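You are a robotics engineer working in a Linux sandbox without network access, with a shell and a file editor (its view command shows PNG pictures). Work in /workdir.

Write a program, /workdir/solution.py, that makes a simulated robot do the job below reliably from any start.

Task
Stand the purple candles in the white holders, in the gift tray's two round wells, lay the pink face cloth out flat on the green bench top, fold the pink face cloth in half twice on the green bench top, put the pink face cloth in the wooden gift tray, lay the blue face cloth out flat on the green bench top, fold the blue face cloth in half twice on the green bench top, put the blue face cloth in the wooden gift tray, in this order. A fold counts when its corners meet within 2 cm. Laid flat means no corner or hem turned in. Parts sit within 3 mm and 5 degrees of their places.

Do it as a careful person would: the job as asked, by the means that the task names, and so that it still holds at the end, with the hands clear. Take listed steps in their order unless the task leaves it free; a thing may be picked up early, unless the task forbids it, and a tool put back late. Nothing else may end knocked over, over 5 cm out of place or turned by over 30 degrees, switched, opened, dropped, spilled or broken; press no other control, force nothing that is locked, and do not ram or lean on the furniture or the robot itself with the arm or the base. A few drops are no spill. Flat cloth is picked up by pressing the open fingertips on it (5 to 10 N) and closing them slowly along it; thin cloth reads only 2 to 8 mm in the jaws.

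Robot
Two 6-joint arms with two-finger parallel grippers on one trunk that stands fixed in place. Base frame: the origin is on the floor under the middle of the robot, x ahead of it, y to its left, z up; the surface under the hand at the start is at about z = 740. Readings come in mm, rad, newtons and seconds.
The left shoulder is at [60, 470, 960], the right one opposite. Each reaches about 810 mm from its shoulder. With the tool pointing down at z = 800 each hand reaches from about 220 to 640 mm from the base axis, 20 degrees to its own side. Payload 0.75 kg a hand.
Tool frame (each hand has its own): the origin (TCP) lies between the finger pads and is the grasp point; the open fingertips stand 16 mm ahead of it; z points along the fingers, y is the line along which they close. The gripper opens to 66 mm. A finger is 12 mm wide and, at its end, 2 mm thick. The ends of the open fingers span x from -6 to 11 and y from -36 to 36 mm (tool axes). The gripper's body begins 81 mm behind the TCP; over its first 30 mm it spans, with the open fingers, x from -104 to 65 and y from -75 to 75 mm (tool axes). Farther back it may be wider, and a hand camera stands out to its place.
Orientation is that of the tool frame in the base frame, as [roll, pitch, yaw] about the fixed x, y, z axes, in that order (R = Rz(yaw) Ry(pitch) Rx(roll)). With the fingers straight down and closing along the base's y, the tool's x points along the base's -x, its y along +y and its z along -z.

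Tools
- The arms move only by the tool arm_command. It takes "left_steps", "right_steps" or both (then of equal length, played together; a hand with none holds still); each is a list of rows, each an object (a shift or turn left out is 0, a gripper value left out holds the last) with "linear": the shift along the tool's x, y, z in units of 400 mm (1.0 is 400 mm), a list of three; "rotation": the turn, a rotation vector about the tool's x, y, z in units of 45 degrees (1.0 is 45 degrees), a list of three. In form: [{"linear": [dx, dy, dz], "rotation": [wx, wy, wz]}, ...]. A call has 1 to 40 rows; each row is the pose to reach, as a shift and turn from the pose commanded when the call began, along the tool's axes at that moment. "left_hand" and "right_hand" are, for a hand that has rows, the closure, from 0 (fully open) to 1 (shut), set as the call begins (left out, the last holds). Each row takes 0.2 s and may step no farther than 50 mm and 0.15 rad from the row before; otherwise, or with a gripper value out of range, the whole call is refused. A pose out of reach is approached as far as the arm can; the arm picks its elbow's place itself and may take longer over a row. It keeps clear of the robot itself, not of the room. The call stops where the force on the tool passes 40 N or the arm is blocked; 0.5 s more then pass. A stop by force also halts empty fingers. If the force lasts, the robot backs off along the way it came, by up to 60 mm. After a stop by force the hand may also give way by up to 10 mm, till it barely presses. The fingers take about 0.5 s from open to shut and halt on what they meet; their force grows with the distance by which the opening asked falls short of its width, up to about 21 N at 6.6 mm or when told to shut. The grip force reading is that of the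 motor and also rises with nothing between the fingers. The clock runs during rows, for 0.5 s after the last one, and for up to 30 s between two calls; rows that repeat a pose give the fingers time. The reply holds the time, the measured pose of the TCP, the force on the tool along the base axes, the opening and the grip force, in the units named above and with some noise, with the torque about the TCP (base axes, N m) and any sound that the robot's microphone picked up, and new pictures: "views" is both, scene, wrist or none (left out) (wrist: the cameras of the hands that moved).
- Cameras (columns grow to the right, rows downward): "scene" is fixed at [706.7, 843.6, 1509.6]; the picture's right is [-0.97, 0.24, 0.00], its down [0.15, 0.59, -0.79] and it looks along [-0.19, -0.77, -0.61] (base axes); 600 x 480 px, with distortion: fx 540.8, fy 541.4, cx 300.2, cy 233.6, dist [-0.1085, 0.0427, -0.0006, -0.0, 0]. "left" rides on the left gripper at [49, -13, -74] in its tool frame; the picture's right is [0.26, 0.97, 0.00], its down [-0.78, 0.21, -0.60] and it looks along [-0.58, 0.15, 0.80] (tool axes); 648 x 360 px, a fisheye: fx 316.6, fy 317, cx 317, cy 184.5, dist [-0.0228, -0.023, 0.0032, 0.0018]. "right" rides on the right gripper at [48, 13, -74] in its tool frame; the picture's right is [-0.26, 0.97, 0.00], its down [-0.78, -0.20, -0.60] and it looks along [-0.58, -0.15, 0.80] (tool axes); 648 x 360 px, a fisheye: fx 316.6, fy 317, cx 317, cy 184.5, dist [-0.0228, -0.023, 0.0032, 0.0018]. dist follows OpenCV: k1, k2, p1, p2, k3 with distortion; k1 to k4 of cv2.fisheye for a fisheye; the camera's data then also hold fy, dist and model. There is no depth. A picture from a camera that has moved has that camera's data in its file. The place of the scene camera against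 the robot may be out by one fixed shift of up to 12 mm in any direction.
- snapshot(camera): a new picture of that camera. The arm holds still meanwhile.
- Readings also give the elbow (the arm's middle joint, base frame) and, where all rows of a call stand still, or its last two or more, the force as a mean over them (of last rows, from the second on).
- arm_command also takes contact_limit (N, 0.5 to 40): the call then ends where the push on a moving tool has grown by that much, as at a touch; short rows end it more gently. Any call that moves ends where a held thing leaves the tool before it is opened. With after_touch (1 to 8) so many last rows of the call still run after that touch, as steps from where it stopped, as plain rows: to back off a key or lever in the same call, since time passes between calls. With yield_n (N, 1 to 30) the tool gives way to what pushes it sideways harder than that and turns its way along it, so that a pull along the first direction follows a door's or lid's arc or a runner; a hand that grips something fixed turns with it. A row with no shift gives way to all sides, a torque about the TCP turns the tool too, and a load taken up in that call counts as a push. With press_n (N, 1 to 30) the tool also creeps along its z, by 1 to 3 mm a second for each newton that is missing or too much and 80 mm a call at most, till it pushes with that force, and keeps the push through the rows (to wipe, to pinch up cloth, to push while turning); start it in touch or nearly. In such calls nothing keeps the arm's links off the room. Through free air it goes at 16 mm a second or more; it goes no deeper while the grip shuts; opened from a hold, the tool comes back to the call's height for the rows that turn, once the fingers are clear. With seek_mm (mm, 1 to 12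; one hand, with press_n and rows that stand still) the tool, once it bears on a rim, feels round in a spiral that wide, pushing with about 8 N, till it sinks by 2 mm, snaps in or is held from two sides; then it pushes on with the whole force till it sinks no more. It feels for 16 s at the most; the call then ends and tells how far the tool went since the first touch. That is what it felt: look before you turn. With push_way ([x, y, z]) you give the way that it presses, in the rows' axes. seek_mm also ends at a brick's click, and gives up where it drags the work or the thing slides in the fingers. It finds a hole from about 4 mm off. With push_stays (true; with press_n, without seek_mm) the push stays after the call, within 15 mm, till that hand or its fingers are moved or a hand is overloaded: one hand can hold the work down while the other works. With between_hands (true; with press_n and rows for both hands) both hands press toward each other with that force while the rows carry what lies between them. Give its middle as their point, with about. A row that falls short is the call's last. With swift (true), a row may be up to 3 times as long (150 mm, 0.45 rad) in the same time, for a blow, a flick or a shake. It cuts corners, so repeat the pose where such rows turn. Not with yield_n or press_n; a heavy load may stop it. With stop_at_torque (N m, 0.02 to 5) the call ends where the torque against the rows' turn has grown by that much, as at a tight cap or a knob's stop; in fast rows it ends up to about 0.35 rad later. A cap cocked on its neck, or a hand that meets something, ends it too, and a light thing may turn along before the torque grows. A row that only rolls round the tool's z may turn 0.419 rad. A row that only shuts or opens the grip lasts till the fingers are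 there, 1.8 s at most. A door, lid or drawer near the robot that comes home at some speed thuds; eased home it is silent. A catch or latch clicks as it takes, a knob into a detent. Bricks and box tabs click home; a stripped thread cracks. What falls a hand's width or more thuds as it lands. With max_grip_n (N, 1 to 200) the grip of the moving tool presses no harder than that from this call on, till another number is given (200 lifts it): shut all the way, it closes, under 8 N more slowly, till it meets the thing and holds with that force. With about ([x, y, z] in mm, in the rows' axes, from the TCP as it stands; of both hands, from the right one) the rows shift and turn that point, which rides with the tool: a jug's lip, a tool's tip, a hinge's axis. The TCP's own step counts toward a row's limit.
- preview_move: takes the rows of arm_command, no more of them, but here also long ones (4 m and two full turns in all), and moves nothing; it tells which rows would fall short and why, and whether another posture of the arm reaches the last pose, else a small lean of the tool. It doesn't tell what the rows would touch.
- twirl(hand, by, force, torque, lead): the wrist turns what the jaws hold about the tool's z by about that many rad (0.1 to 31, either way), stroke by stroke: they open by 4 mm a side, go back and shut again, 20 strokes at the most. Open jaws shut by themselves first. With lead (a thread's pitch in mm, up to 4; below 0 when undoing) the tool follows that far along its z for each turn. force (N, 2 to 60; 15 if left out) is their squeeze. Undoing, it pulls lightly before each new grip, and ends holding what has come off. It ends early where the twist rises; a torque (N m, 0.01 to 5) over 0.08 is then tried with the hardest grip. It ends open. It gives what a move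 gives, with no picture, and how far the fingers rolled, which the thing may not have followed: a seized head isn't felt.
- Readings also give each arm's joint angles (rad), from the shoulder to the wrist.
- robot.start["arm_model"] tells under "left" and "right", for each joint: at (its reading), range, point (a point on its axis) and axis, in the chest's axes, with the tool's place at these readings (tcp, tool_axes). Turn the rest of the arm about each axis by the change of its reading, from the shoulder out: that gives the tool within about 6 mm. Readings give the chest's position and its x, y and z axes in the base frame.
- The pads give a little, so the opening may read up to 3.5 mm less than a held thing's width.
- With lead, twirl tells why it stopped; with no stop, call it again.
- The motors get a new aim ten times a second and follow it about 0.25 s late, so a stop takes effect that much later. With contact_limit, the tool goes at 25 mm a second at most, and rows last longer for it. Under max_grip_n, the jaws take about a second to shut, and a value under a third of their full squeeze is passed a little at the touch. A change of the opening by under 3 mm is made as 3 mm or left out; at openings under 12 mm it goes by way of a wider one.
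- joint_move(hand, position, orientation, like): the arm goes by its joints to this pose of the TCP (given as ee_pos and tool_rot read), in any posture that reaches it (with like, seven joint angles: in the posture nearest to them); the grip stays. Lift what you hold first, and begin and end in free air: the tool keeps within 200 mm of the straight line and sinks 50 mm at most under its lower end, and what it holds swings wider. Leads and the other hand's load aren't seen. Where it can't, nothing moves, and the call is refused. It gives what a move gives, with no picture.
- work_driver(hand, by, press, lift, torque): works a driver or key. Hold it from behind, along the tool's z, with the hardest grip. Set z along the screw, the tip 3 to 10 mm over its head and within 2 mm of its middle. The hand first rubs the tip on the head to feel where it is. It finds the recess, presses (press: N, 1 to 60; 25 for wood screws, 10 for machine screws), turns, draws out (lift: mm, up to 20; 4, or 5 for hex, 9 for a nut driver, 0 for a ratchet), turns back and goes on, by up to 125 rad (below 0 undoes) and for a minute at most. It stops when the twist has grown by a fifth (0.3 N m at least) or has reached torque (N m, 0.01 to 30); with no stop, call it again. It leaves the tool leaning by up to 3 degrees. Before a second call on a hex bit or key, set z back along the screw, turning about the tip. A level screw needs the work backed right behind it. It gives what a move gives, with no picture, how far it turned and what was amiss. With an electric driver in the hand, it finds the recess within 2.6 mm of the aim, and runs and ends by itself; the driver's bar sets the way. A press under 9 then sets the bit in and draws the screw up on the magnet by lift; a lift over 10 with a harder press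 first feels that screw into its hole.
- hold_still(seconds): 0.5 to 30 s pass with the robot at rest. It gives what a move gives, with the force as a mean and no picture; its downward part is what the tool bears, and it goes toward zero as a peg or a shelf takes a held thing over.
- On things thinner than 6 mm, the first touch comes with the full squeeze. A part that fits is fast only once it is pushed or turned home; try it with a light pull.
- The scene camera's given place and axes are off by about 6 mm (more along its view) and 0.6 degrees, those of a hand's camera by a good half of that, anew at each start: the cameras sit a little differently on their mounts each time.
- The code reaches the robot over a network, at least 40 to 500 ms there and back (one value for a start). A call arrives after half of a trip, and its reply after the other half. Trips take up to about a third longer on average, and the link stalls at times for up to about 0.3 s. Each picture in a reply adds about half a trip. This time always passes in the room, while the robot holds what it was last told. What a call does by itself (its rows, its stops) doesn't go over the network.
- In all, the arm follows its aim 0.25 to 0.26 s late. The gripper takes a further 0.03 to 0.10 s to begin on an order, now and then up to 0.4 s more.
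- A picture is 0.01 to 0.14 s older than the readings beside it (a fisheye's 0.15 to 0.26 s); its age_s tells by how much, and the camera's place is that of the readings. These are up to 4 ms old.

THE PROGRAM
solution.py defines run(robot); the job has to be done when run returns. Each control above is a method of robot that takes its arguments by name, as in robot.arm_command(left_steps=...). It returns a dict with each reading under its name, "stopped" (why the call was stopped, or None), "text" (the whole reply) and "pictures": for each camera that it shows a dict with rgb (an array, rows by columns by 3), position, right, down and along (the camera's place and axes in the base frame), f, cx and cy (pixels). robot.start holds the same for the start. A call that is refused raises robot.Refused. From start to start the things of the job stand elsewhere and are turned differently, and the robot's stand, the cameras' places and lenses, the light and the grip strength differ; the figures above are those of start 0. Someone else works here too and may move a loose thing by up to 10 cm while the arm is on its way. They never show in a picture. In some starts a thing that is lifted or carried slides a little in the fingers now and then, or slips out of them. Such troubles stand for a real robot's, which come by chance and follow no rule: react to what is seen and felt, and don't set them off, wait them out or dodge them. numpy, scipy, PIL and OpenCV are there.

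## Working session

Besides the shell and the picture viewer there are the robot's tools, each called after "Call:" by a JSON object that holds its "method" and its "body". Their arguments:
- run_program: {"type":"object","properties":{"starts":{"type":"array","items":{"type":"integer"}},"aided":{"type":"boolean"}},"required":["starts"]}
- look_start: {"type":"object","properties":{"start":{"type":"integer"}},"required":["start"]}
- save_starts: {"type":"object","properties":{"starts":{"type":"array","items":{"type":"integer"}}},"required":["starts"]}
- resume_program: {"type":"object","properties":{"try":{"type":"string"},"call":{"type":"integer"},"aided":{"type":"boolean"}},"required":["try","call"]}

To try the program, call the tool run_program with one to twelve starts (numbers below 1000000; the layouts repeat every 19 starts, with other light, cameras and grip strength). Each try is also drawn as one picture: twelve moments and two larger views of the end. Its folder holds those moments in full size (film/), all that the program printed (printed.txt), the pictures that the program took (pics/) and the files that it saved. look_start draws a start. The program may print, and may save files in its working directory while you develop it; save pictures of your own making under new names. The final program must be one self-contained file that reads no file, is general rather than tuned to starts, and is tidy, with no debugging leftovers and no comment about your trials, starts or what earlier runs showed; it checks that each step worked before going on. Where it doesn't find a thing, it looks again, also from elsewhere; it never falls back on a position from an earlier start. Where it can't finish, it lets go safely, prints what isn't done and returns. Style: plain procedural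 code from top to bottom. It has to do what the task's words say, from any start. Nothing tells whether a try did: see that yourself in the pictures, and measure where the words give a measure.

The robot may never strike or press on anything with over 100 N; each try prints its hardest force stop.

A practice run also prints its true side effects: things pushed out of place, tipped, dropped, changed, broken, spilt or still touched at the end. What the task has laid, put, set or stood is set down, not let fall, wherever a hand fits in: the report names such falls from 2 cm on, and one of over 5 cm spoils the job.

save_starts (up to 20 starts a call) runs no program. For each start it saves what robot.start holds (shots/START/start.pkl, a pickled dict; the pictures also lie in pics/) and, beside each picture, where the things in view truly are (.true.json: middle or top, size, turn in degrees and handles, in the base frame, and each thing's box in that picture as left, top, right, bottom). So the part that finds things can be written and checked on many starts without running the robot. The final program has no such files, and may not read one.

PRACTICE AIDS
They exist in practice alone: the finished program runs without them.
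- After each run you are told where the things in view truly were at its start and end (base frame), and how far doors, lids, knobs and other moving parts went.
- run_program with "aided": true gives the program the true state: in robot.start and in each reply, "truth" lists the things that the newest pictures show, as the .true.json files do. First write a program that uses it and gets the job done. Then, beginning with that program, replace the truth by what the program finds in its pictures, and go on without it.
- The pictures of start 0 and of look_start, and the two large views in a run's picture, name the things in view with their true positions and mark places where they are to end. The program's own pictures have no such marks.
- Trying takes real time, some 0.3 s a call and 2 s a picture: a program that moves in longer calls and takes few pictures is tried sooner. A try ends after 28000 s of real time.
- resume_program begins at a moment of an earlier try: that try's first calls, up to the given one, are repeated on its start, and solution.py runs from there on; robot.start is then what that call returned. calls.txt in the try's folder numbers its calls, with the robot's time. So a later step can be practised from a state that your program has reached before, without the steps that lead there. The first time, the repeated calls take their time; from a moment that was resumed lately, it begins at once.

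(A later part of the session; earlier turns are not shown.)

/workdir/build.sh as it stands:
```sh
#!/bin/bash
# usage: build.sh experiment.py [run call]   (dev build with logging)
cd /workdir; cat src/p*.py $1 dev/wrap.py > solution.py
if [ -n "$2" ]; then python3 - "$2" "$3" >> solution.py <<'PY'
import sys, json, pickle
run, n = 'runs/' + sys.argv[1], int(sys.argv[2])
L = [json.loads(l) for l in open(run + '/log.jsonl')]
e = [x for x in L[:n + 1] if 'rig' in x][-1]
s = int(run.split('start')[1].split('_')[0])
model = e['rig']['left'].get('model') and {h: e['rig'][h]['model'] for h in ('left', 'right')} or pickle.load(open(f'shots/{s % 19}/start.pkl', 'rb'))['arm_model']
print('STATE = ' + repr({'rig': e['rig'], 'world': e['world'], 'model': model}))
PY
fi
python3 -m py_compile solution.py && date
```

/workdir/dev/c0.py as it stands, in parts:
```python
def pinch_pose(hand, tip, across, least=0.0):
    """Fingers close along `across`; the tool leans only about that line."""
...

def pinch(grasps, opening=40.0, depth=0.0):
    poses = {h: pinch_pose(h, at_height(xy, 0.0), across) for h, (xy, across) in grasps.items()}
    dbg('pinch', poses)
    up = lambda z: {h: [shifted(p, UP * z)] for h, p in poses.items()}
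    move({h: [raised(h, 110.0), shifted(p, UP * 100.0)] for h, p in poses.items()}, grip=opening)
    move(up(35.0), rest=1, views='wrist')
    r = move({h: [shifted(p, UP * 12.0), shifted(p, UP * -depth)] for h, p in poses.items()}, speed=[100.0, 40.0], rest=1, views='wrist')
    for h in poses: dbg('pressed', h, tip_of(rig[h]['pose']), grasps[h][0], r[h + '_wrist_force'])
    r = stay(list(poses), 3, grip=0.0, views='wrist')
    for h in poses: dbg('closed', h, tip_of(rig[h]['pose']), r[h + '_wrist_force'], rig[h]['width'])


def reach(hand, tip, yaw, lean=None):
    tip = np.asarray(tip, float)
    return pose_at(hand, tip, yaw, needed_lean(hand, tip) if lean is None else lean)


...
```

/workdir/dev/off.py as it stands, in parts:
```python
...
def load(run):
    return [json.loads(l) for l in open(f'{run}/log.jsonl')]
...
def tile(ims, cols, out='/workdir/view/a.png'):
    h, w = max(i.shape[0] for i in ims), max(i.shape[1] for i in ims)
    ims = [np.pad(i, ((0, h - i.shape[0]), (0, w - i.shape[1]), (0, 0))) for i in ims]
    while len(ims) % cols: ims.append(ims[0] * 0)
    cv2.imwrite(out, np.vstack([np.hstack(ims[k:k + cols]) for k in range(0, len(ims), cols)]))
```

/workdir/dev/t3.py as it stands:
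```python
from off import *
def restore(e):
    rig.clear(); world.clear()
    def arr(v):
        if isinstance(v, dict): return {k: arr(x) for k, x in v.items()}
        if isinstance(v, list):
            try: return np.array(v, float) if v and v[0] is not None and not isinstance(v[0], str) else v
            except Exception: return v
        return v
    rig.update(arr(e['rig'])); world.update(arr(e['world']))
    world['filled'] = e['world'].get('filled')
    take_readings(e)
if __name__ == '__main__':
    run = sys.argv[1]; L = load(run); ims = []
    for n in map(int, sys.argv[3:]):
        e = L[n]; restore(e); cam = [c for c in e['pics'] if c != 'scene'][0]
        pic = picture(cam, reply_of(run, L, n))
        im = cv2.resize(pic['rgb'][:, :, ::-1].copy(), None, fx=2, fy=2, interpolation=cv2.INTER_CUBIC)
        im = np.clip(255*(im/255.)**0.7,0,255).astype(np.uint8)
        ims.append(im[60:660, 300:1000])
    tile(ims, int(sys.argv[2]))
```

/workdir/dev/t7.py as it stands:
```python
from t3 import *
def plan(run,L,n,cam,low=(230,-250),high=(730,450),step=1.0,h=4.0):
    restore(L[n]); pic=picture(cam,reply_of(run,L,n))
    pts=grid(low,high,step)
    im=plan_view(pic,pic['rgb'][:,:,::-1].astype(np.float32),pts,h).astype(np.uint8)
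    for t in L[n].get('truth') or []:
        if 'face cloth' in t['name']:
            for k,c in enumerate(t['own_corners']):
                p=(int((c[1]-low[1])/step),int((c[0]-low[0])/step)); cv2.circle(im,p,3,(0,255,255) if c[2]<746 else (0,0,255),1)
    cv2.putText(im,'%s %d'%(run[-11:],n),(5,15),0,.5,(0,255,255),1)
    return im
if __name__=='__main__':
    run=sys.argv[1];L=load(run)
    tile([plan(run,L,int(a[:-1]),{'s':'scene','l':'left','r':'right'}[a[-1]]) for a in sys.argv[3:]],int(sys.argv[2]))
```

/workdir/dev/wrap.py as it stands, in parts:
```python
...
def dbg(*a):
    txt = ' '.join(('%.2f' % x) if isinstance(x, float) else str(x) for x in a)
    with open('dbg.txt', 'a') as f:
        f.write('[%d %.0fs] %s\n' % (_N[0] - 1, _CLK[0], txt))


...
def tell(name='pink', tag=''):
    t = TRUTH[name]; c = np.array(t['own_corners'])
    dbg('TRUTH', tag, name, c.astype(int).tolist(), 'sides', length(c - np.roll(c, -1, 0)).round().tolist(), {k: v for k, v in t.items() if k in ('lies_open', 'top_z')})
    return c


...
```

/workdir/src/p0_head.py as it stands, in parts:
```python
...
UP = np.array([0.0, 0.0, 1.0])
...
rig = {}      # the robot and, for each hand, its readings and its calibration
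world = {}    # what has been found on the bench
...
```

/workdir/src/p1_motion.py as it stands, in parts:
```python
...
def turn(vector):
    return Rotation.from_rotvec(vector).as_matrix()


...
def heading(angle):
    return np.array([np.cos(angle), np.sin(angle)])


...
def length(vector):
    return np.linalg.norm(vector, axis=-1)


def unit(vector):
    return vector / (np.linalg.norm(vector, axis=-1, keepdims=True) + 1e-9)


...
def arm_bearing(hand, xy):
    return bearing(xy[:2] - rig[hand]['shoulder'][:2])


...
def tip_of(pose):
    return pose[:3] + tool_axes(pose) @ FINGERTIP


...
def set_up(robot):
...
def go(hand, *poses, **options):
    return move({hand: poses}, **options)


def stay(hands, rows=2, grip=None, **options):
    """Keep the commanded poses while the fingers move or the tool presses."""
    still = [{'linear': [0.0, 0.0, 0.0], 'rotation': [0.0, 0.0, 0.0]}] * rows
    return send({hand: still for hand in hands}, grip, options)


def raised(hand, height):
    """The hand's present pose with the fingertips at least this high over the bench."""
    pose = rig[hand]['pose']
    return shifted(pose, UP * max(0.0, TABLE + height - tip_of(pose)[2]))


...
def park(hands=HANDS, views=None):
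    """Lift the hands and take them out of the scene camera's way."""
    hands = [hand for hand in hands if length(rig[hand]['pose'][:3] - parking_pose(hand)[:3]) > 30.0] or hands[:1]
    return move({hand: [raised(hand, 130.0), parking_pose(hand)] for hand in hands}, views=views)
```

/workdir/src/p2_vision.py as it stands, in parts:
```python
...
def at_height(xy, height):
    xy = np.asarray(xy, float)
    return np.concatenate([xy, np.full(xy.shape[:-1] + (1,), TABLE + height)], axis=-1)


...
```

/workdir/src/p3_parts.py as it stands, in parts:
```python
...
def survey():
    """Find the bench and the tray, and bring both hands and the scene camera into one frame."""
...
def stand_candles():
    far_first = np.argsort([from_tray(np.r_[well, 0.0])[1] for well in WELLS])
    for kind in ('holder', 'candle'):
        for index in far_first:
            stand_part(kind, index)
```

View /workdir/view/a.png

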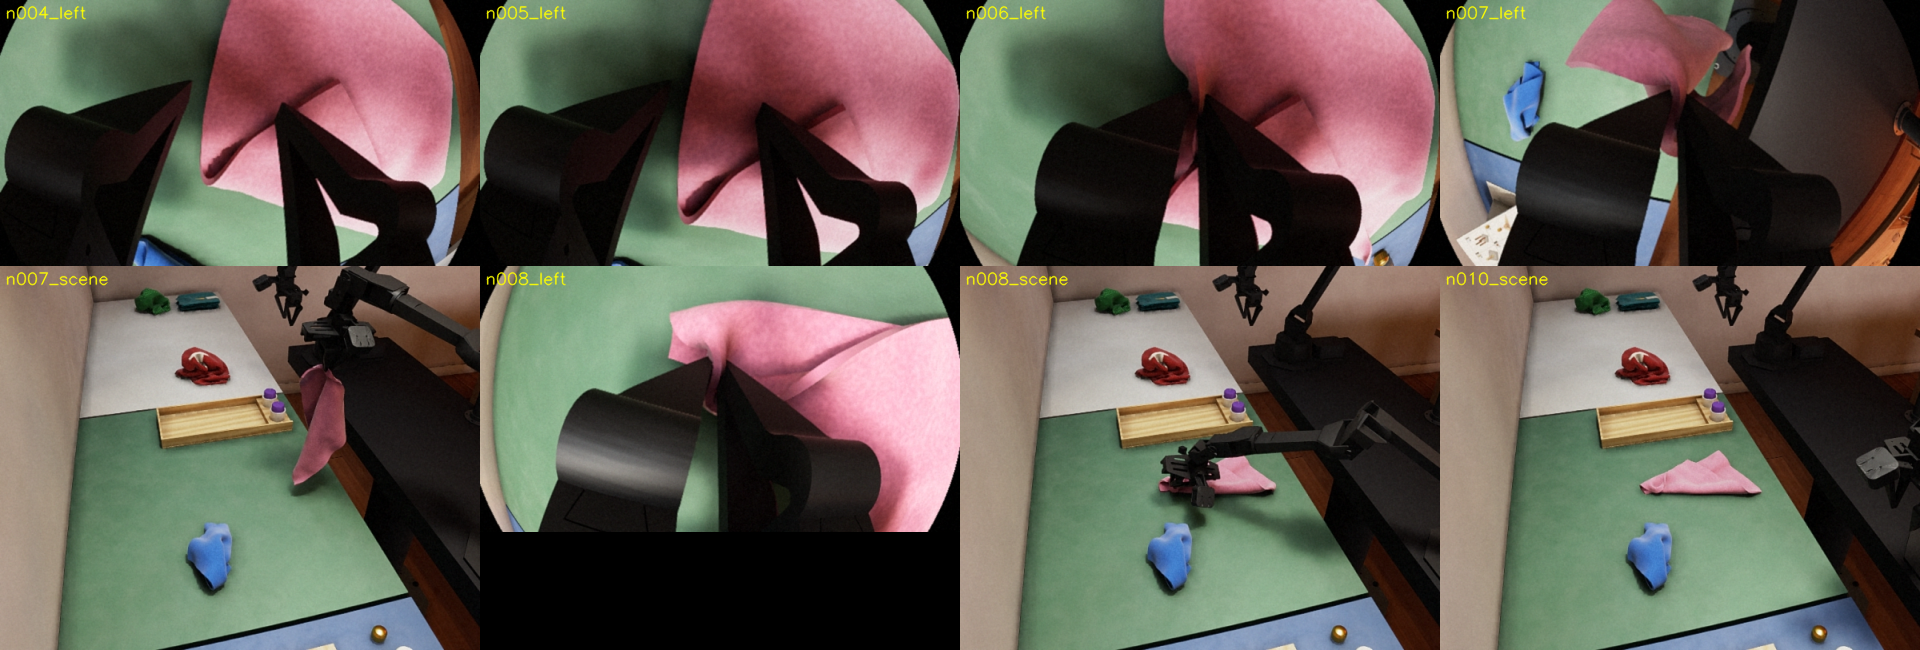

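```bash
cd /workdir; cat dev/c0.py > dev/x.py; cat >> dev/x.py <<'EOF'


def run(robot):
    set_up(robot)
    survey()
    stand_candles()
    park(views='scene')
    dbg('CANDLES DONE')
    c = tell()
    mid = np.array(TRUTH['pink']['centre'])[:2]
    k = int(np.argmax(length(c[:, :2] - mid) - 20 * (c[:, 2] - 743)))
    out = unit(c[k, :2] - mid)
    for n, twist in enumerate([0, 0, 0.6, -0.6, 0, 0]):
        xy = c[k, :2] - 12 * out
        if pinch_pose('left', at_height(xy, 0), out) is None or length(pinch_pose('left', at_height(xy, 0), out)[4:]) > 0.7:
            out = heading(arm_bearing('left', xy) + np.pi / 2); out *= np.sign(out @ (xy - c[:, :2].mean(0))); xy = c[k, :2] - 12 * out
        pinch({'left': (xy, out)}, opening=46.0, look=False)
        yaw = twist
        go('left', raised('left', 150.0), reach('left', [390, 60, 1120], yaw), rest=4, views='both'); h = tell(tag='hang %d' % k)
        tip = tip_of(rig['left']['pose'])
        dbg('REL', ((h - h[k]) @ turn(UP * yaw)).round().astype(int).tolist(), rig['left']['width'])
        y1 = min(330.0, world['bench'][1][1] - 30)
        if n < 4:
            go('left', reach('left', [390, y1 - 380, 1090], yaw), reach('left', [390, y1 - 340, 1065], yaw), reach('left', [390, y1 - 170, 905], yaw), reach('left', [390, y1, 756], yaw, (0, -0.4)), speed=170.0)
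        else:
            go('left', reach('left', [390, y1 - 330, 1090], yaw), reach('left', [390, y1 - 230, 975], yaw), reach('left', [390, y1 - 190, 880], yaw), reach('left', [390, y1 - 60, 756], yaw, (0, -0.4)), speed=170.0)
        stay(['left'], 2, grip=50.0)
        park(views='scene'); c = tell(tag='laid')
        k = (k + 2) % 4
        out = unit(c[k, :2] - np.array(TRUTH['pink']['centre'])[:2])
EOF
python3 - <<'EOF'
s=open('/workdir/dev/x.py').read()
s=s.replace("depth=0.0):","depth=0.0, look=True):\n    V = {'views': 'wrist'} if look else {}").replace(", views='wrist')",", **V)")
open('/workdir/dev/x.py','w').write(s)
EOF
./build.sh dev/x.py
```

```text
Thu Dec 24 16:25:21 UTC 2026
```

Call:
{"method": "run_program", "body": {"starts": [1,2,3,10,13,5], "aided": true}}

```text
start 1: the program ran to its end; ended at 238 s after 145 calls; force stops 0; side effects: none; picture: runs/011_start1/film.png
truly, at the start (base frame, mm): white votive holder middle [304.0, 125.0, 764.0], turned 178.0 degrees; purple votive candle middle [358.0, -108.0, 774.0], turned 140.0 degrees; white votive holder middle [469.0, -126.0, 764.0], turned -1.0 degrees; purple votive candle middle [313.0, -25.0, 774.0], turned -24.0 degrees; pink face cloth middle [372.0, 292.0, 758.0], its own corners [[366.0, 367.0, 743.0], [330.0, 258.0, 743.0], [375.0, 246.0, 754.0], [463.0, 382.0, 743.0]], 40% lying open; green bench top top [599.0, -5.0, 740.0], turned -90.0 degrees; wooden gift tray top [526.0, -290.0, 745.0], turned -90.0 degrees; blue face cloth middle [604.0, 311.0, 766.0], its own corners [[610.0, 375.0, 743.0], [606.0, 272.0, 743.0], [566.0, 199.0, 747.0], [657.0, 304.0, 768.0]], 25% lying open; lantern knob middle [359.0, 490.0, 754.0], turned 90.0 degrees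; cream pillar candle middle [359.0, 565.0, 778.0], turned -90.0 degrees; lantern roof middle [519.0, 555.0, 776.0], turned -90.0 degrees; wooden gift tray middle [494.0, -290.0, 757.0], turned -90.0 degrees
truly, at the end (base frame, mm): white votive holder middle [400.0, -34.0, 764.0], turned 175.0 degrees; purple votive candle middle [358.0, -108.0, 774.0], turned 140.0 degrees; white votive holder middle [335.0, -335.0, 779.0], turned -27.0 degrees; purple votive candle middle [313.0, -25.0, 774.0], turned -24.0 degrees; pink face cloth middle [372.0, 292.0, 758.0], its own corners [[366.0, 367.0, 743.0], [330.0, 258.0, 743.0], [375.0, 246.0, 754.0], [463.0, 382.0, 743.0]], 40% lying open; green bench top top [599.0, -5.0, 740.0], turned -90.0 degrees; wooden gift tray top [525.0, -293.0, 745.0], turned -89.0 degrees; blue face cloth middle [604.0, 311.0, 766.0], its own corners [[610.0, 375.0, 743.0], [606.0, 272.0, 743.0], [566.0, 199.0, 747.0], [657.0, 304.0, 768.0]], 25% lying open; wooden gift tray middle [493.0, -293.0, 757.0], turned -89.0 degrees; red t-shirt middle [505.0, -638.0, 771.0], its own corners (two of the hem, then the upper outer ends) [[434.0, -640.0, 741.0], [496.0, -639.0, 742.0], [534.0, -734.0, 741.0], [447.0, -558.0, 746.0]], the middle of its top edge [588.0, -636.0, 743.0], 19% lying open
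Traceback (most recent call last):
  File "solution.py", line 1016, in run
    _run(_Proxy(robot))
    ~~~~^^^^^^^^^^^^^^^
  File "solution.py", line 906, in run
    stand_candles()
    ~~~~~~~~~~~~~^^
  File "solution.py", line 865, in stand_candles
    stand_part(kind, index)
    ~~~~~~~~~~^^^^^^^^^^^^^
  File "solution.py", line 858, in stand_part
    raise GiveUp('a %s could not be stood in its place' % kind)
<run_path>.GiveUp: a holder could not be stood in its place

real 402 s

start 2: the program ran to its end; ended at 363 s after 171 calls; force stops 0; side effects: none; picture: runs/011_start2/film.png
truly, at the start (base frame, mm): white votive holder middle [308.0, 42.0, 764.0], turned 18.0 degrees; purple votive candle middle [405.0, 85.0, 774.0], turned -106.0 degrees; white votive holder middle [488.0, 143.0, 764.0], turned 86.0 degrees; purple votive candle middle [314.0, 142.0, 774.0], turned -60.0 degrees; pink face cloth middle [415.0, 354.0, 757.0], its own corners [[428.0, 440.0, 743.0], [383.0, 326.0, 743.0], [424.0, 343.0, 773.0], [509.0, 442.0, 743.0]], 39% lying open; green bench top top [599.0, 95.0, 740.0], turned -90.0 degrees; wooden gift tray top [526.0, -190.0, 745.0], turned -90.0 degrees; blue face cloth middle [601.0, 400.0, 767.0], its own corners [[591.0, 471.0, 743.0], [598.0, 367.0, 743.0], [560.0, 294.0, 743.0], [654.0, 396.0, 772.0]], 20% lying open; wooden gift tray middle [494.0, -190.0, 757.0], turned -90.0 degrees
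truly, at the end (base frame, mm): white votive holder middle [334.0, -228.0, 769.0], turned -46.0 degrees; purple votive candle middle [335.0, -229.0, 785.0], turned -170.0 degrees; white votive holder middle [333.0, -144.0, 769.0], turned 6.0 degrees; purple votive candle middle [333.0, -145.0, 785.0], turned -126.0 degrees; pink face cloth middle [396.0, 124.0, 750.0], its own corners [[489.0, 138.0, 743.0], [395.0, 288.0, 757.0], [334.0, 163.0, 743.0], [386.0, -8.0, 749.0]], 61% lying open; green bench top top [599.0, 95.0, 740.0], turned -90.0 degrees; wooden gift tray top [530.0, -188.0, 745.0], turned -90.0 degrees; blue face cloth middle [601.0, 400.0, 767.0], its own corners [[591.0, 471.0, 743.0], [598.0, 367.0, 743.0], [560.0, 294.0, 743.0], [654.0, 396.0, 772.0]], 20% lying open; lantern knob middle [359.0, 590.0, 754.0], turned 90.0 degrees; cream pillar candle middle [359.0, 665.0, 778.0], turned -90.0 degrees; red t-shirt middle [505.0, -538.0, 771.0], its own corners (two of the hem, then the upper outer ends) [[434.0, -540.0, 741.0], [496.0, -539.0, 742.0], [534.0, -634.0, 741.0], [447.0, -458.0, 746.0]], the middle of its top edge [588.0, -536.0, 743.0], 19% lying open; lantern roof middle [519.0, 655.0, 776.0], turned -90.0 degrees; wooden gift tray middle [498.0, -188.0, 757.0], turned -90.0 degrees
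real 626 s

start 3: the program ran to its end; ended at 358 s after 167 calls; force stops 0; side effects: none; picture: runs/011_start3/film.png
truly, at the start (base frame, mm): white votive holder middle [339.0, 60.0, 764.0], turned 62.0 degrees; purple votive candle middle [422.0, -150.0, 774.0], turned -112.0 degrees; white votive holder middle [489.0, 62.0, 764.0], turned 76.0 degrees; purple votive candle middle [436.0, 134.0, 774.0], turned 22.0 degrees; pink face cloth middle [345.0, 267.0, 757.0], its own corners [[334.0, 362.0, 743.0], [309.0, 246.0, 743.0], [345.0, 257.0, 759.0], [432.0, 378.0, 743.0]], 43% lying open; green bench top top [599.0, -5.0, 740.0], turned -90.0 degrees; wooden gift tray top [526.0, -290.0, 745.0], turned -90.0 degrees; blue face cloth middle [621.0, 227.0, 767.0], its own corners [[623.0, 297.0, 743.0], [612.0, 195.0, 745.0], [578.0, 123.0, 743.0], [673.0, 228.0, 748.0]], 20% lying open; wooden gift tray middle [494.0, -290.0, 757.0], turned -90.0 degrees
truly, at the end (base frame, mm): white votive holder middle [328.0, -332.0, 769.0], turned -9.0 degrees; purple votive candle middle [328.0, -332.0, 785.0], turned -171.0 degrees; white votive holder middle [330.0, -249.0, 769.0], turned 23.0 degrees; purple votive candle middle [332.0, -249.0, 785.0], turned -53.0 degrees; pink face cloth middle [403.0, 117.0, 750.0], its own corners [[357.0, 118.0, 743.0], [388.0, 287.0, 753.0], [322.0, 146.0, 743.0], [434.0, -35.0, 745.0]], 55% lying open; green bench top top [599.0, -5.0, 740.0], turned -90.0 degrees; wooden gift tray top [526.0, -290.0, 745.0], turned -90.0 degrees; blue face cloth middle [621.0, 227.0, 767.0], its own corners [[623.0, 297.0, 743.0], [612.0, 195.0, 745.0], [578.0, 123.0, 743.0], [673.0, 228.0, 748.0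]], 20% lying open; lantern knob middle [359.0, 490.0, 754.0], turned 90.0 degrees; cream pillar candle middle [359.0, 565.0, 778.0], turned -90.0 degrees; brass candle cup middle [359.0, 645.0, 756.0], turned -90.0 degrees; wooden gift tray middle [494.0, -290.0, 757.0], turned -90.0 degrees; lantern roof middle [519.0, 555.0, 776.0], turned -90.0 degrees; red t-shirt middle [505.0, -638.0, 771.0], its own corners (two of the hem, then the upper outer ends) [[435.0, -639.0, 741.0], [496.0, -639.0, 742.0], [534.0, -734.0, 741.0], [447.0, -558.0, 746.0]], the middle of its top edge [588.0, -636.0, 743.0], 19% lying open
real 621 s

start 10: the program ran to its end; ended at 364 s after 174 calls; force stops 0; side effects: none; picture: runs/011_start10/film.png
truly, at the start (base frame, mm): white votive holder middle [519.0, 174.0, 764.0], turned -175.0 degrees; purple votive candle middle [508.0, 54.0, 774.0], turned 124.0 degrees; white votive holder middle [326.0, -73.0, 764.0], turned 160.0 degrees; purple votive candle middle [313.0, 164.0, 774.0], turned -113.0 degrees; pink face cloth middle [397.0, 334.0, 757.0], its own corners [[397.0, 430.0, 743.0], [354.0, 312.0, 743.0], [409.0, 326.0, 773.0], [492.0, 419.0, 743.0]], 40% lying open; green bench top top [599.0, 45.0, 740.0], turned -90.0 degrees; wooden gift tray top [526.0, -240.0, 745.0], turned -90.0 degrees; blue face cloth middle [597.0, 275.0, 766.0], its own corners [[602.0, 346.0, 743.0], [591.0, 242.0, 743.0], [563.0, 161.0, 743.0], [652.0, 270.0, 761.0]], 22% lying open; wooden gift tray middle [494.0, -240.0, 757.0], turned -90.0 degrees; lantern knob middle [359.0, 540.0, 754.0], turned 90.0 degrees; cream pillar candle middle [359.0, 615.0, 778.0], turned -90.0 degrees; lantern roof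 middle [519.0, 605.0, 776.0], turned -90.0 degrees
truly, at the end (base frame, mm): white votive holder middle [329.0, -199.0, 769.0], turned 39.0 degrees; purple votive candle middle [329.0, -198.0, 785.0], turned 72.0 degrees; white votive holder middle [329.0, -281.0, 769.0], turned 104.0 degrees; purple votive candle middle [330.0, -282.0, 785.0], turned 174.0 degrees; pink face cloth middle [384.0, 135.0, 756.0], its own corners [[451.0, 60.0, 752.0], [365.0, 288.0, 748.0], [298.0, 59.0, 752.0], [420.0, 51.0, 744.0]], 38% lying open; green bench top top [599.0, 45.0, 740.0], turned -90.0 degrees; wooden gift tray top [526.0, -240.0, 745.0], turned -90.0 degrees; blue face cloth middle [594.0, 276.0, 765.0], its own corners [[602.0, 346.0, 743.0], [591.0, 242.0, 743.0], [562.0, 160.0, 747.0], [651.0, 268.0, 765.0]], 24% lying open; lantern knob middle [359.0, 540.0, 754.0], turned 90.0 degrees; cream pillar candle middle [359.0, 615.0, 778.0], turned -90.0 degrees; brass candle cup middle [359.0, 695.0, 756.0], turned -90.0 degrees; red t-shirt middle [505.0, -588.0, 771.0], its own corners (two of the hem, then the upper outer ends) [[434.0, -590.0, 741.0], [496.0, -589.0, 742.0], [534.0, -684.0, 741.0], [447.0, -508.0, 746.0]], the middle of its top edge [588.0, -586.0, 743.0], 19% lying open; wooden gift tray middle [494.0, -240.0, 757.0], turned -90.0 degrees; lantern roof middle [519.0, 605.0, 776.0], turned -90.0 degrees
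real 646 s

start 13: the program ran to its end; ended at 295 s after 145 calls; force stops 0; side effects: none; picture: runs/011_start13/film.png
truly, at the start (base frame, mm): white votive holder middle [372.0, -47.0, 764.0], turned 134.0 degrees; purple votive candle middle [284.0, 117.0, 774.0], turned 56.0 degrees; white votive holder middle [300.0, -142.0, 764.0], turned 2.0 degrees; purple votive candle middle [484.0, 147.0, 774.0], turned -111.0 degrees; pink face cloth middle [402.0, 294.0, 755.0], its own corners [[393.0, 386.0, 743.0], [358.0, 266.0, 743.0], [465.0, 160.0, 743.0], [492.0, 406.0, 743.0]], 53% lying open; green bench top top [599.0, -5.0, 740.0], turned -90.0 degrees; wooden gift tray top [526.0, -290.0, 745.0], turned -90.0 degrees; blue face cloth middle [622.0, 258.0, 767.0], its own corners [[622.0, 326.0, 743.0], [618.0, 224.0, 743.0], [587.0, 146.0, 743.0], [673.0, 263.0, 763.0]], 22% lying open; lantern knob middle [359.0, 490.0, 754.0], turned 90.0 degrees; wooden gift tray middle [494.0, -290.0, 757.0], turned -90.0 degrees; cream pillar candle middle [359.0, 565.0, 778.0], turned -90.0 degrees; lantern roof middle [519.0, 555.0, 776.0], turned -90.0 degrees
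truly, at the end (base frame, mm): white votive holder middle [329.0, -247.0, 769.0], turned 80.0 degrees; purple votive candle middle [330.0, -247.0, 785.0], turned -11.0 degrees; white votive holder middle [331.0, -331.0, 769.0], turned -50.0 degrees; purple votive candle middle [332.0, -331.0, 785.0], turned 173.0 degrees; pink face cloth middle [406.0, 170.0, 755.0], its own corners [[332.0, 297.0, 772.0], [329.0, 128.0, 743.0], [415.0, 193.0, 745.0], [332.0, 97.0, 743.0]], 38% lying open; green bench top top [599.0, -5.0, 740.0], turned -90.0 degrees; wooden gift tray top [527.0, -290.0, 745.0], turned -90.0 degrees; blue face cloth middle [621.0, 258.0, 767.0], its own corners [[622.0, 326.0, 743.0], [618.0, 224.0, 743.0], [587.0, 146.0, 743.0], [673.0, 263.0, 764.0]], 23% lying open; lantern knob middle [359.0, 490.0, 754.0], turned 90.0 degrees; cream pillar candle middle [359.0, 565.0, 778.0], turned -90.0 degrees; brass candle cup middle [359.0, 645.0, 756.0], turned -90.0 degrees; wooden gift tray middle [495.0, -290.0, 757.0], turned -90.0 degrees; lantern roof middle [519.0, 555.0, 776.0], turned -90.0 degrees; red t-shirt middle [505.0, -638.0, 771.0], its own corners (two of the hem, then the upper outer ends) [[435.0, -639.0, 741.0], [496.0, -639.0, 742.0], [534.0, -734.0, 741.0], [447.0, -558.0, 746.0]], the middle of its top edge [588.0, -636.0, 743.0], 19% lying open
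real 560 s

start 5: the program ran to its end; ended at 196 s after 116 calls; force stops 2, the hardest at 40 N; side effects: spa votive on the floor; picture: runs/011_start5/film.png
truly, at the start (base frame, mm): white votive holder middle [306.0, 31.0, 764.0], turned 41.0 degrees; purple votive candle middle [371.0, 124.0, 774.0], turned -75.0 degrees; white votive holder middle [413.0, -148.0, 764.0], turned 163.0 degrees; purple votive candle middle [307.0, 127.0, 774.0], turned 167.0 degrees; pink face cloth middle [385.0, 288.0, 757.0], its own corners [[363.0, 370.0, 743.0], [357.0, 247.0, 742.0], [399.0, 262.0, 782.0], [455.0, 393.0, 743.0]], 43% lying open; green bench top top [599.0, -5.0, 740.0], turned -90.0 degrees; wooden gift tray top [526.0, -290.0, 745.0], turned -90.0 degrees; blue face cloth middle [623.0, 292.0, 767.0], its own corners [[606.0, 364.0, 745.0], [620.0, 266.0, 744.0], [599.0, 188.0, 743.0], [684.0, 288.0, 747.0]], 20% lying open; wooden gift tray middle [494.0, -290.0, 757.0], turned -90.0 degrees; lantern knob middle [359.0, 490.0, 754.0], turned 90.0 degrees; cream pillar candle middle [359.0, 565.0, 778.0], turned -90.0 degrees
truly, at the end (base frame, mm): white votive holder middle [330.0, -249.0, 769.0], turned -23.0 degrees; purple votive candle middle [331.0, -332.0, 785.0], turned -162.0 degrees; white votive holder middle [330.0, -332.0, 769.0], turned 110.0 degrees; purple votive candle middle [-232.0, -506.0, 20.0], turned -35.0 degrees; pink face cloth middle [385.0, 288.0, 757.0], its own corners [[363.0, 370.0, 743.0], [357.0, 247.0, 742.0], [399.0, 262.0, 782.0], [455.0, 393.0, 743.0]], 43% lying open; green bench top top [599.0, -5.0, 740.0], turned -90.0 degrees; wooden gift tray top [526.0, -290.0,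 745.0], turned -90.0 degrees; blue face cloth middle [623.0, 292.0, 767.0], its own corners [[606.0, 364.0, 745.0], [620.0, 266.0, 744.0], [599.0, 188.0, 743.0], [684.0, 288.0, 747.0]], 20% lying open; lantern knob middle [359.0, 490.0, 754.0], turned 90.0 degrees; cream pillar candle middle [359.0, 565.0, 778.0], turned -90.0 degrees; brass candle cup middle [359.0, 645.0, 756.0], turned -90.0 degrees; wooden gift tray middle [494.0, -290.0, 757.0], turned -90.0 degrees; lantern roof middle [519.0, 555.0, 776.0], turned -90.0 degrees; red t-shirt middle [505.0, -638.0, 771.0], its own corners (two of the hem, then the upper outer ends) [[434.0, -640.0, 741.0], [496.0, -639.0, 742.0], [534.0, -734.0, 741.0], [447.0, -558.0, 746.0]], the middle of its top edge [588.0, -636.0, 743.0], 19% lying open
Traceback (most recent call last):
  File "solution.py", line 1016, in run
    _run(_Proxy(robot))
    ~~~~^^^^^^^^^^^^^^^
  File "solution.py", line 906, in run
    stand_candles()
    ~~~~~~~~~~~~~^^
  File "solution.py", line 865, in stand_candles
    stand_part(kind, index)
    ~~~~~~~~~~^^^^^^^^^^^^^
  File "solution.py", line 858, in stand_part
    raise GiveUp('a %s could not be stood in its place' % kind)
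<run_path>.GiveUp: a candle could not be stood in its place

real 333 s
```

```bash
cd /workdir; for s in 2 3 10 13; do echo == $s; grep "REL\|laid\|closed" runs/011_start$s/dbg.txt | sed 's/closed left \[.*\] //; s/TRUTH laid pink.*sides/laid/' | cut -c1-130 | paste - - - ; done; cd dev; cat > t8.py <<'EOF'
from t7 import *
ims=[]
for run in sys.argv[1:]:
    L=load(run)
    ns=[int(l[1:].split()[0]) for l in open(run+'/dbg.txt') if 'TRUTH laid' in l]
    ims+=[plan(run,L,n,'scene',(240,-100),(560,380),1.5) for n in ns]
tile(ims,6)
EOF
python3 t8.py ../runs/011_start{2,3,10,13}
```

```text
== 2
[127 237s] 5.30	[128 241s] REL [[-49, 45, -220], [8, 12, -344], [8, -34, -225], [0, 0, 0]] 2.70	[131 250s] laid [195.0, 217.0, 256.0, 160.0] {'top_z': 767.0, 'lies_open': 0.77}
[135 258s] 3.10	[136 262s] REL [[27, -22, -222], [0, 0, 0], [2, -90, -224], [0, 28, -362]] 2.90	[139 271s] laid [253.0, 247.0, 126.0, 252.0] {'top_z': 770.0, 'lies_open': 0.72}
[143 284s] 6.20	[144 288s] REL [[-46, -64, -218], [-16, -11, -348], [27, 81, -216], [0, 0, 0]] 4.70	[147 298s] laid [170.0, 171.0, 187.0, 253.0] {'top_z': 783.0, 'lies_open': 0.51}
[151 307s] 2.60	[152 311s] REL [[-8, -55, -233], [0, 0, 0], [2, 44, -239], [52, 7, -353]] 2.50	[155 320s] laid [251.0, 159.0, 186.0, 93.0] {'top_z': 773.0, 'lies_open': 0.58}
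[159 328s] 3.40	[160 332s] REL [[-33, 52, -208], [35, -24, -343], [-8, -31, -225], [0, 0, 0]] 3.20	[163 341s] laid [174.0, 98.0, 235.0, 137.0] {'top_z': 784.0, 'lies_open': 0.54}
[167 350s] 3.20	[168 354s] REL [[31, -21, -230], [0, 0, 0], [0, 48, -217], [-14, -21, -342]] 3.10	[171 363s] laid [178.0, 140.0, 179.0, 179.0] {'top_z': 782.0, 'lies_open': 0.61}
== 3
[123 227s] 3.60	[124 231s] REL [[-68, 1, -223], [1, 14, -340], [3, -56, -206], [0, 0, 0]] 3.40	[127 241s] laid [142.0, 166.0, 240.0, 180.0] {'top_z': 774.0, 'lies_open': 0.65}
[131 254s] 4.00	[132 258s] REL [[21, 1, -150], [0, 0, 0], [31, 23, -242], [9, 81, -301]] 3.80	[135 268s] laid [149.0, 249.0, 42.0, 203.0] {'top_z': 763.0, 'lies_open': 0.56}
[139 276s] 3.70	[140 280s] REL [[-20, 50, -225], [27, -40, -357], [-41, 16, -233], [0, 0, 0]] 3.10	[143 291s] laid [203.0, 192.0, 195.0, 211.0] {'top_z': 776.0, 'lies_open': 0.48}
[147 300s] 1.40	[148 303s] REL [[-49, -4, -241], [0, 0, 0], [-82, 66, -233], [55, -43, -364]] 1.40	[151 314s] laid [192.0, 122.0, 246.0, 192.0] {'top_z': 765.0, 'lies_open': 0.75}
[155 322s] 2.60	[156 326s] REL [[21, -38, -225], [42, 41, -361], [19, -43, -241], [0, 0, 0]] 2.50	[159 336s] laid [76.0, 75.0, 247.0, 233.0] {'top_z': 787.0, 'lies_open': 0.41}
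[163 344s] 3.70	[164 348s] REL [[-12, -11, -205], [0, 0, 0], [-11, 41, -230], [73, -15, -334]] 3.50	[167 358s] laid [172.0, 156.0, 213.0, 171.0] {'top_z': 772.0, 'lies_open': 0.55}
== 10
[130 240s] 3.60	[131 245s] REL [[-34, 2, -227], [13, 27, -330], [15, -32, -208], [0, 0, 0]] 3.10	[134 254s] laid [157.0, 127.0, 246.0, 221.0] {'top_z': 784.0, 'lies_open': 0.62}
[138 263s] 3.10	[139 266s] REL [[-25, -52, -225], [0, 0, 0], [65, 4, -235], [10, 29, -356]] 2.60	[142 276s] laid [97.0, 253.0, 107.0, 249.0] {'top_z': 768.0, 'lies_open': 0.45}
[146 285s] 3.90	[147 289s] REL [[-1, -9, -232], [-20, -12, -342], [18, 59, -203], [0, 0, 0]] 3.60	[150 299s] laid [189.0, 199.0, 252.0, 184.0] {'top_z': 776.0, 'lies_open': 0.61}
[154 307s] 3.40	[155 311s] REL [[18, -40, -243], [0, 0, 0], [-42, 24, -177], [15, 30, -312]] 2.60	[158 321s] laid [256.0, 121.0, 207.0, 79.0] {'top_z': 766.0, 'lies_open': 0.57}
[162 330s] 3.60	[163 334s] REL [[-16, 56, -211], [31, -43, -341], [-56, -14, -222], [0, 0, 0]] 3.60	[166 342s] laid [251.0, 244.0, 103.0, 85.0] {'top_z': 780.0, 'lies_open': 0.48}
[170 352s] 3.10	[171 355s] REL [[46, -32, -229], [0, 0, 0], [-86, -48, -212], [12, 48, -332]] 3.10	[174 364s] laid [244.0, 239.0, 123.0, 33.0] {'top_z': 786.0, 'lies_open': 0.38}
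== 13
[101 176s] 2.40	[102 180s] REL [[-1, -17, -350], [-24, -17, -239], [0, 0, 0], [41, 72, -220]] 2.40	[105 189s] laid [153.0, 215.0, 163.0, 174.0] {'top_z': 774.0, 'lies_open': 0.56}
[109 197s] 2.40	[110 201s] REL [[0, 0, 0], [41, -9, -244], [35, -31, -357], [1, 55, -240]] 2.40	[113 210s] laid [222.0, 158.0, 198.0, 161.0] {'top_z': 771.0, 'lies_open': 0.51}
[117 218s] 2.80	[118 222s] REL [[27, 36, -354], [27, 30, -239], [0, 0, 0], [23, -59, -230]] 2.40	[121 232s] laid [220.0, 171.0, 246.0, 202.0] {'top_z': 769.0, 'lies_open': 0.53}
[125 240s] 3.20	[126 244s] REL [[0, 0, 0], [25, 1, -228], [27, -9, -339], [-26, 58, -212]] 3.20	[129 253s] laid [143.0, 207.0, 212.0, 140.0] {'top_z': 773.0, 'lies_open': 0.45}
[133 261s] 3.20	[134 265s] REL [[45, 46, -349], [81, -27, -229], [0, 0, 0], [39, -49, -230]] 3.20	[137 274s] laid [79.0, 212.0, 234.0, 108.0] {'top_z': 795.0, 'lies_open': 0.36}
[141 283s] 4.80	[142 286s] REL [[0, 0, 0], [-24, 20, -195], [12, 78, -282], [-41, -19, -204]] 4.40	[145 295s] laid [171.0, 108.0, 127.0, 202.0] {'top_z': 783.0, 'lies_open': 0.38}
```

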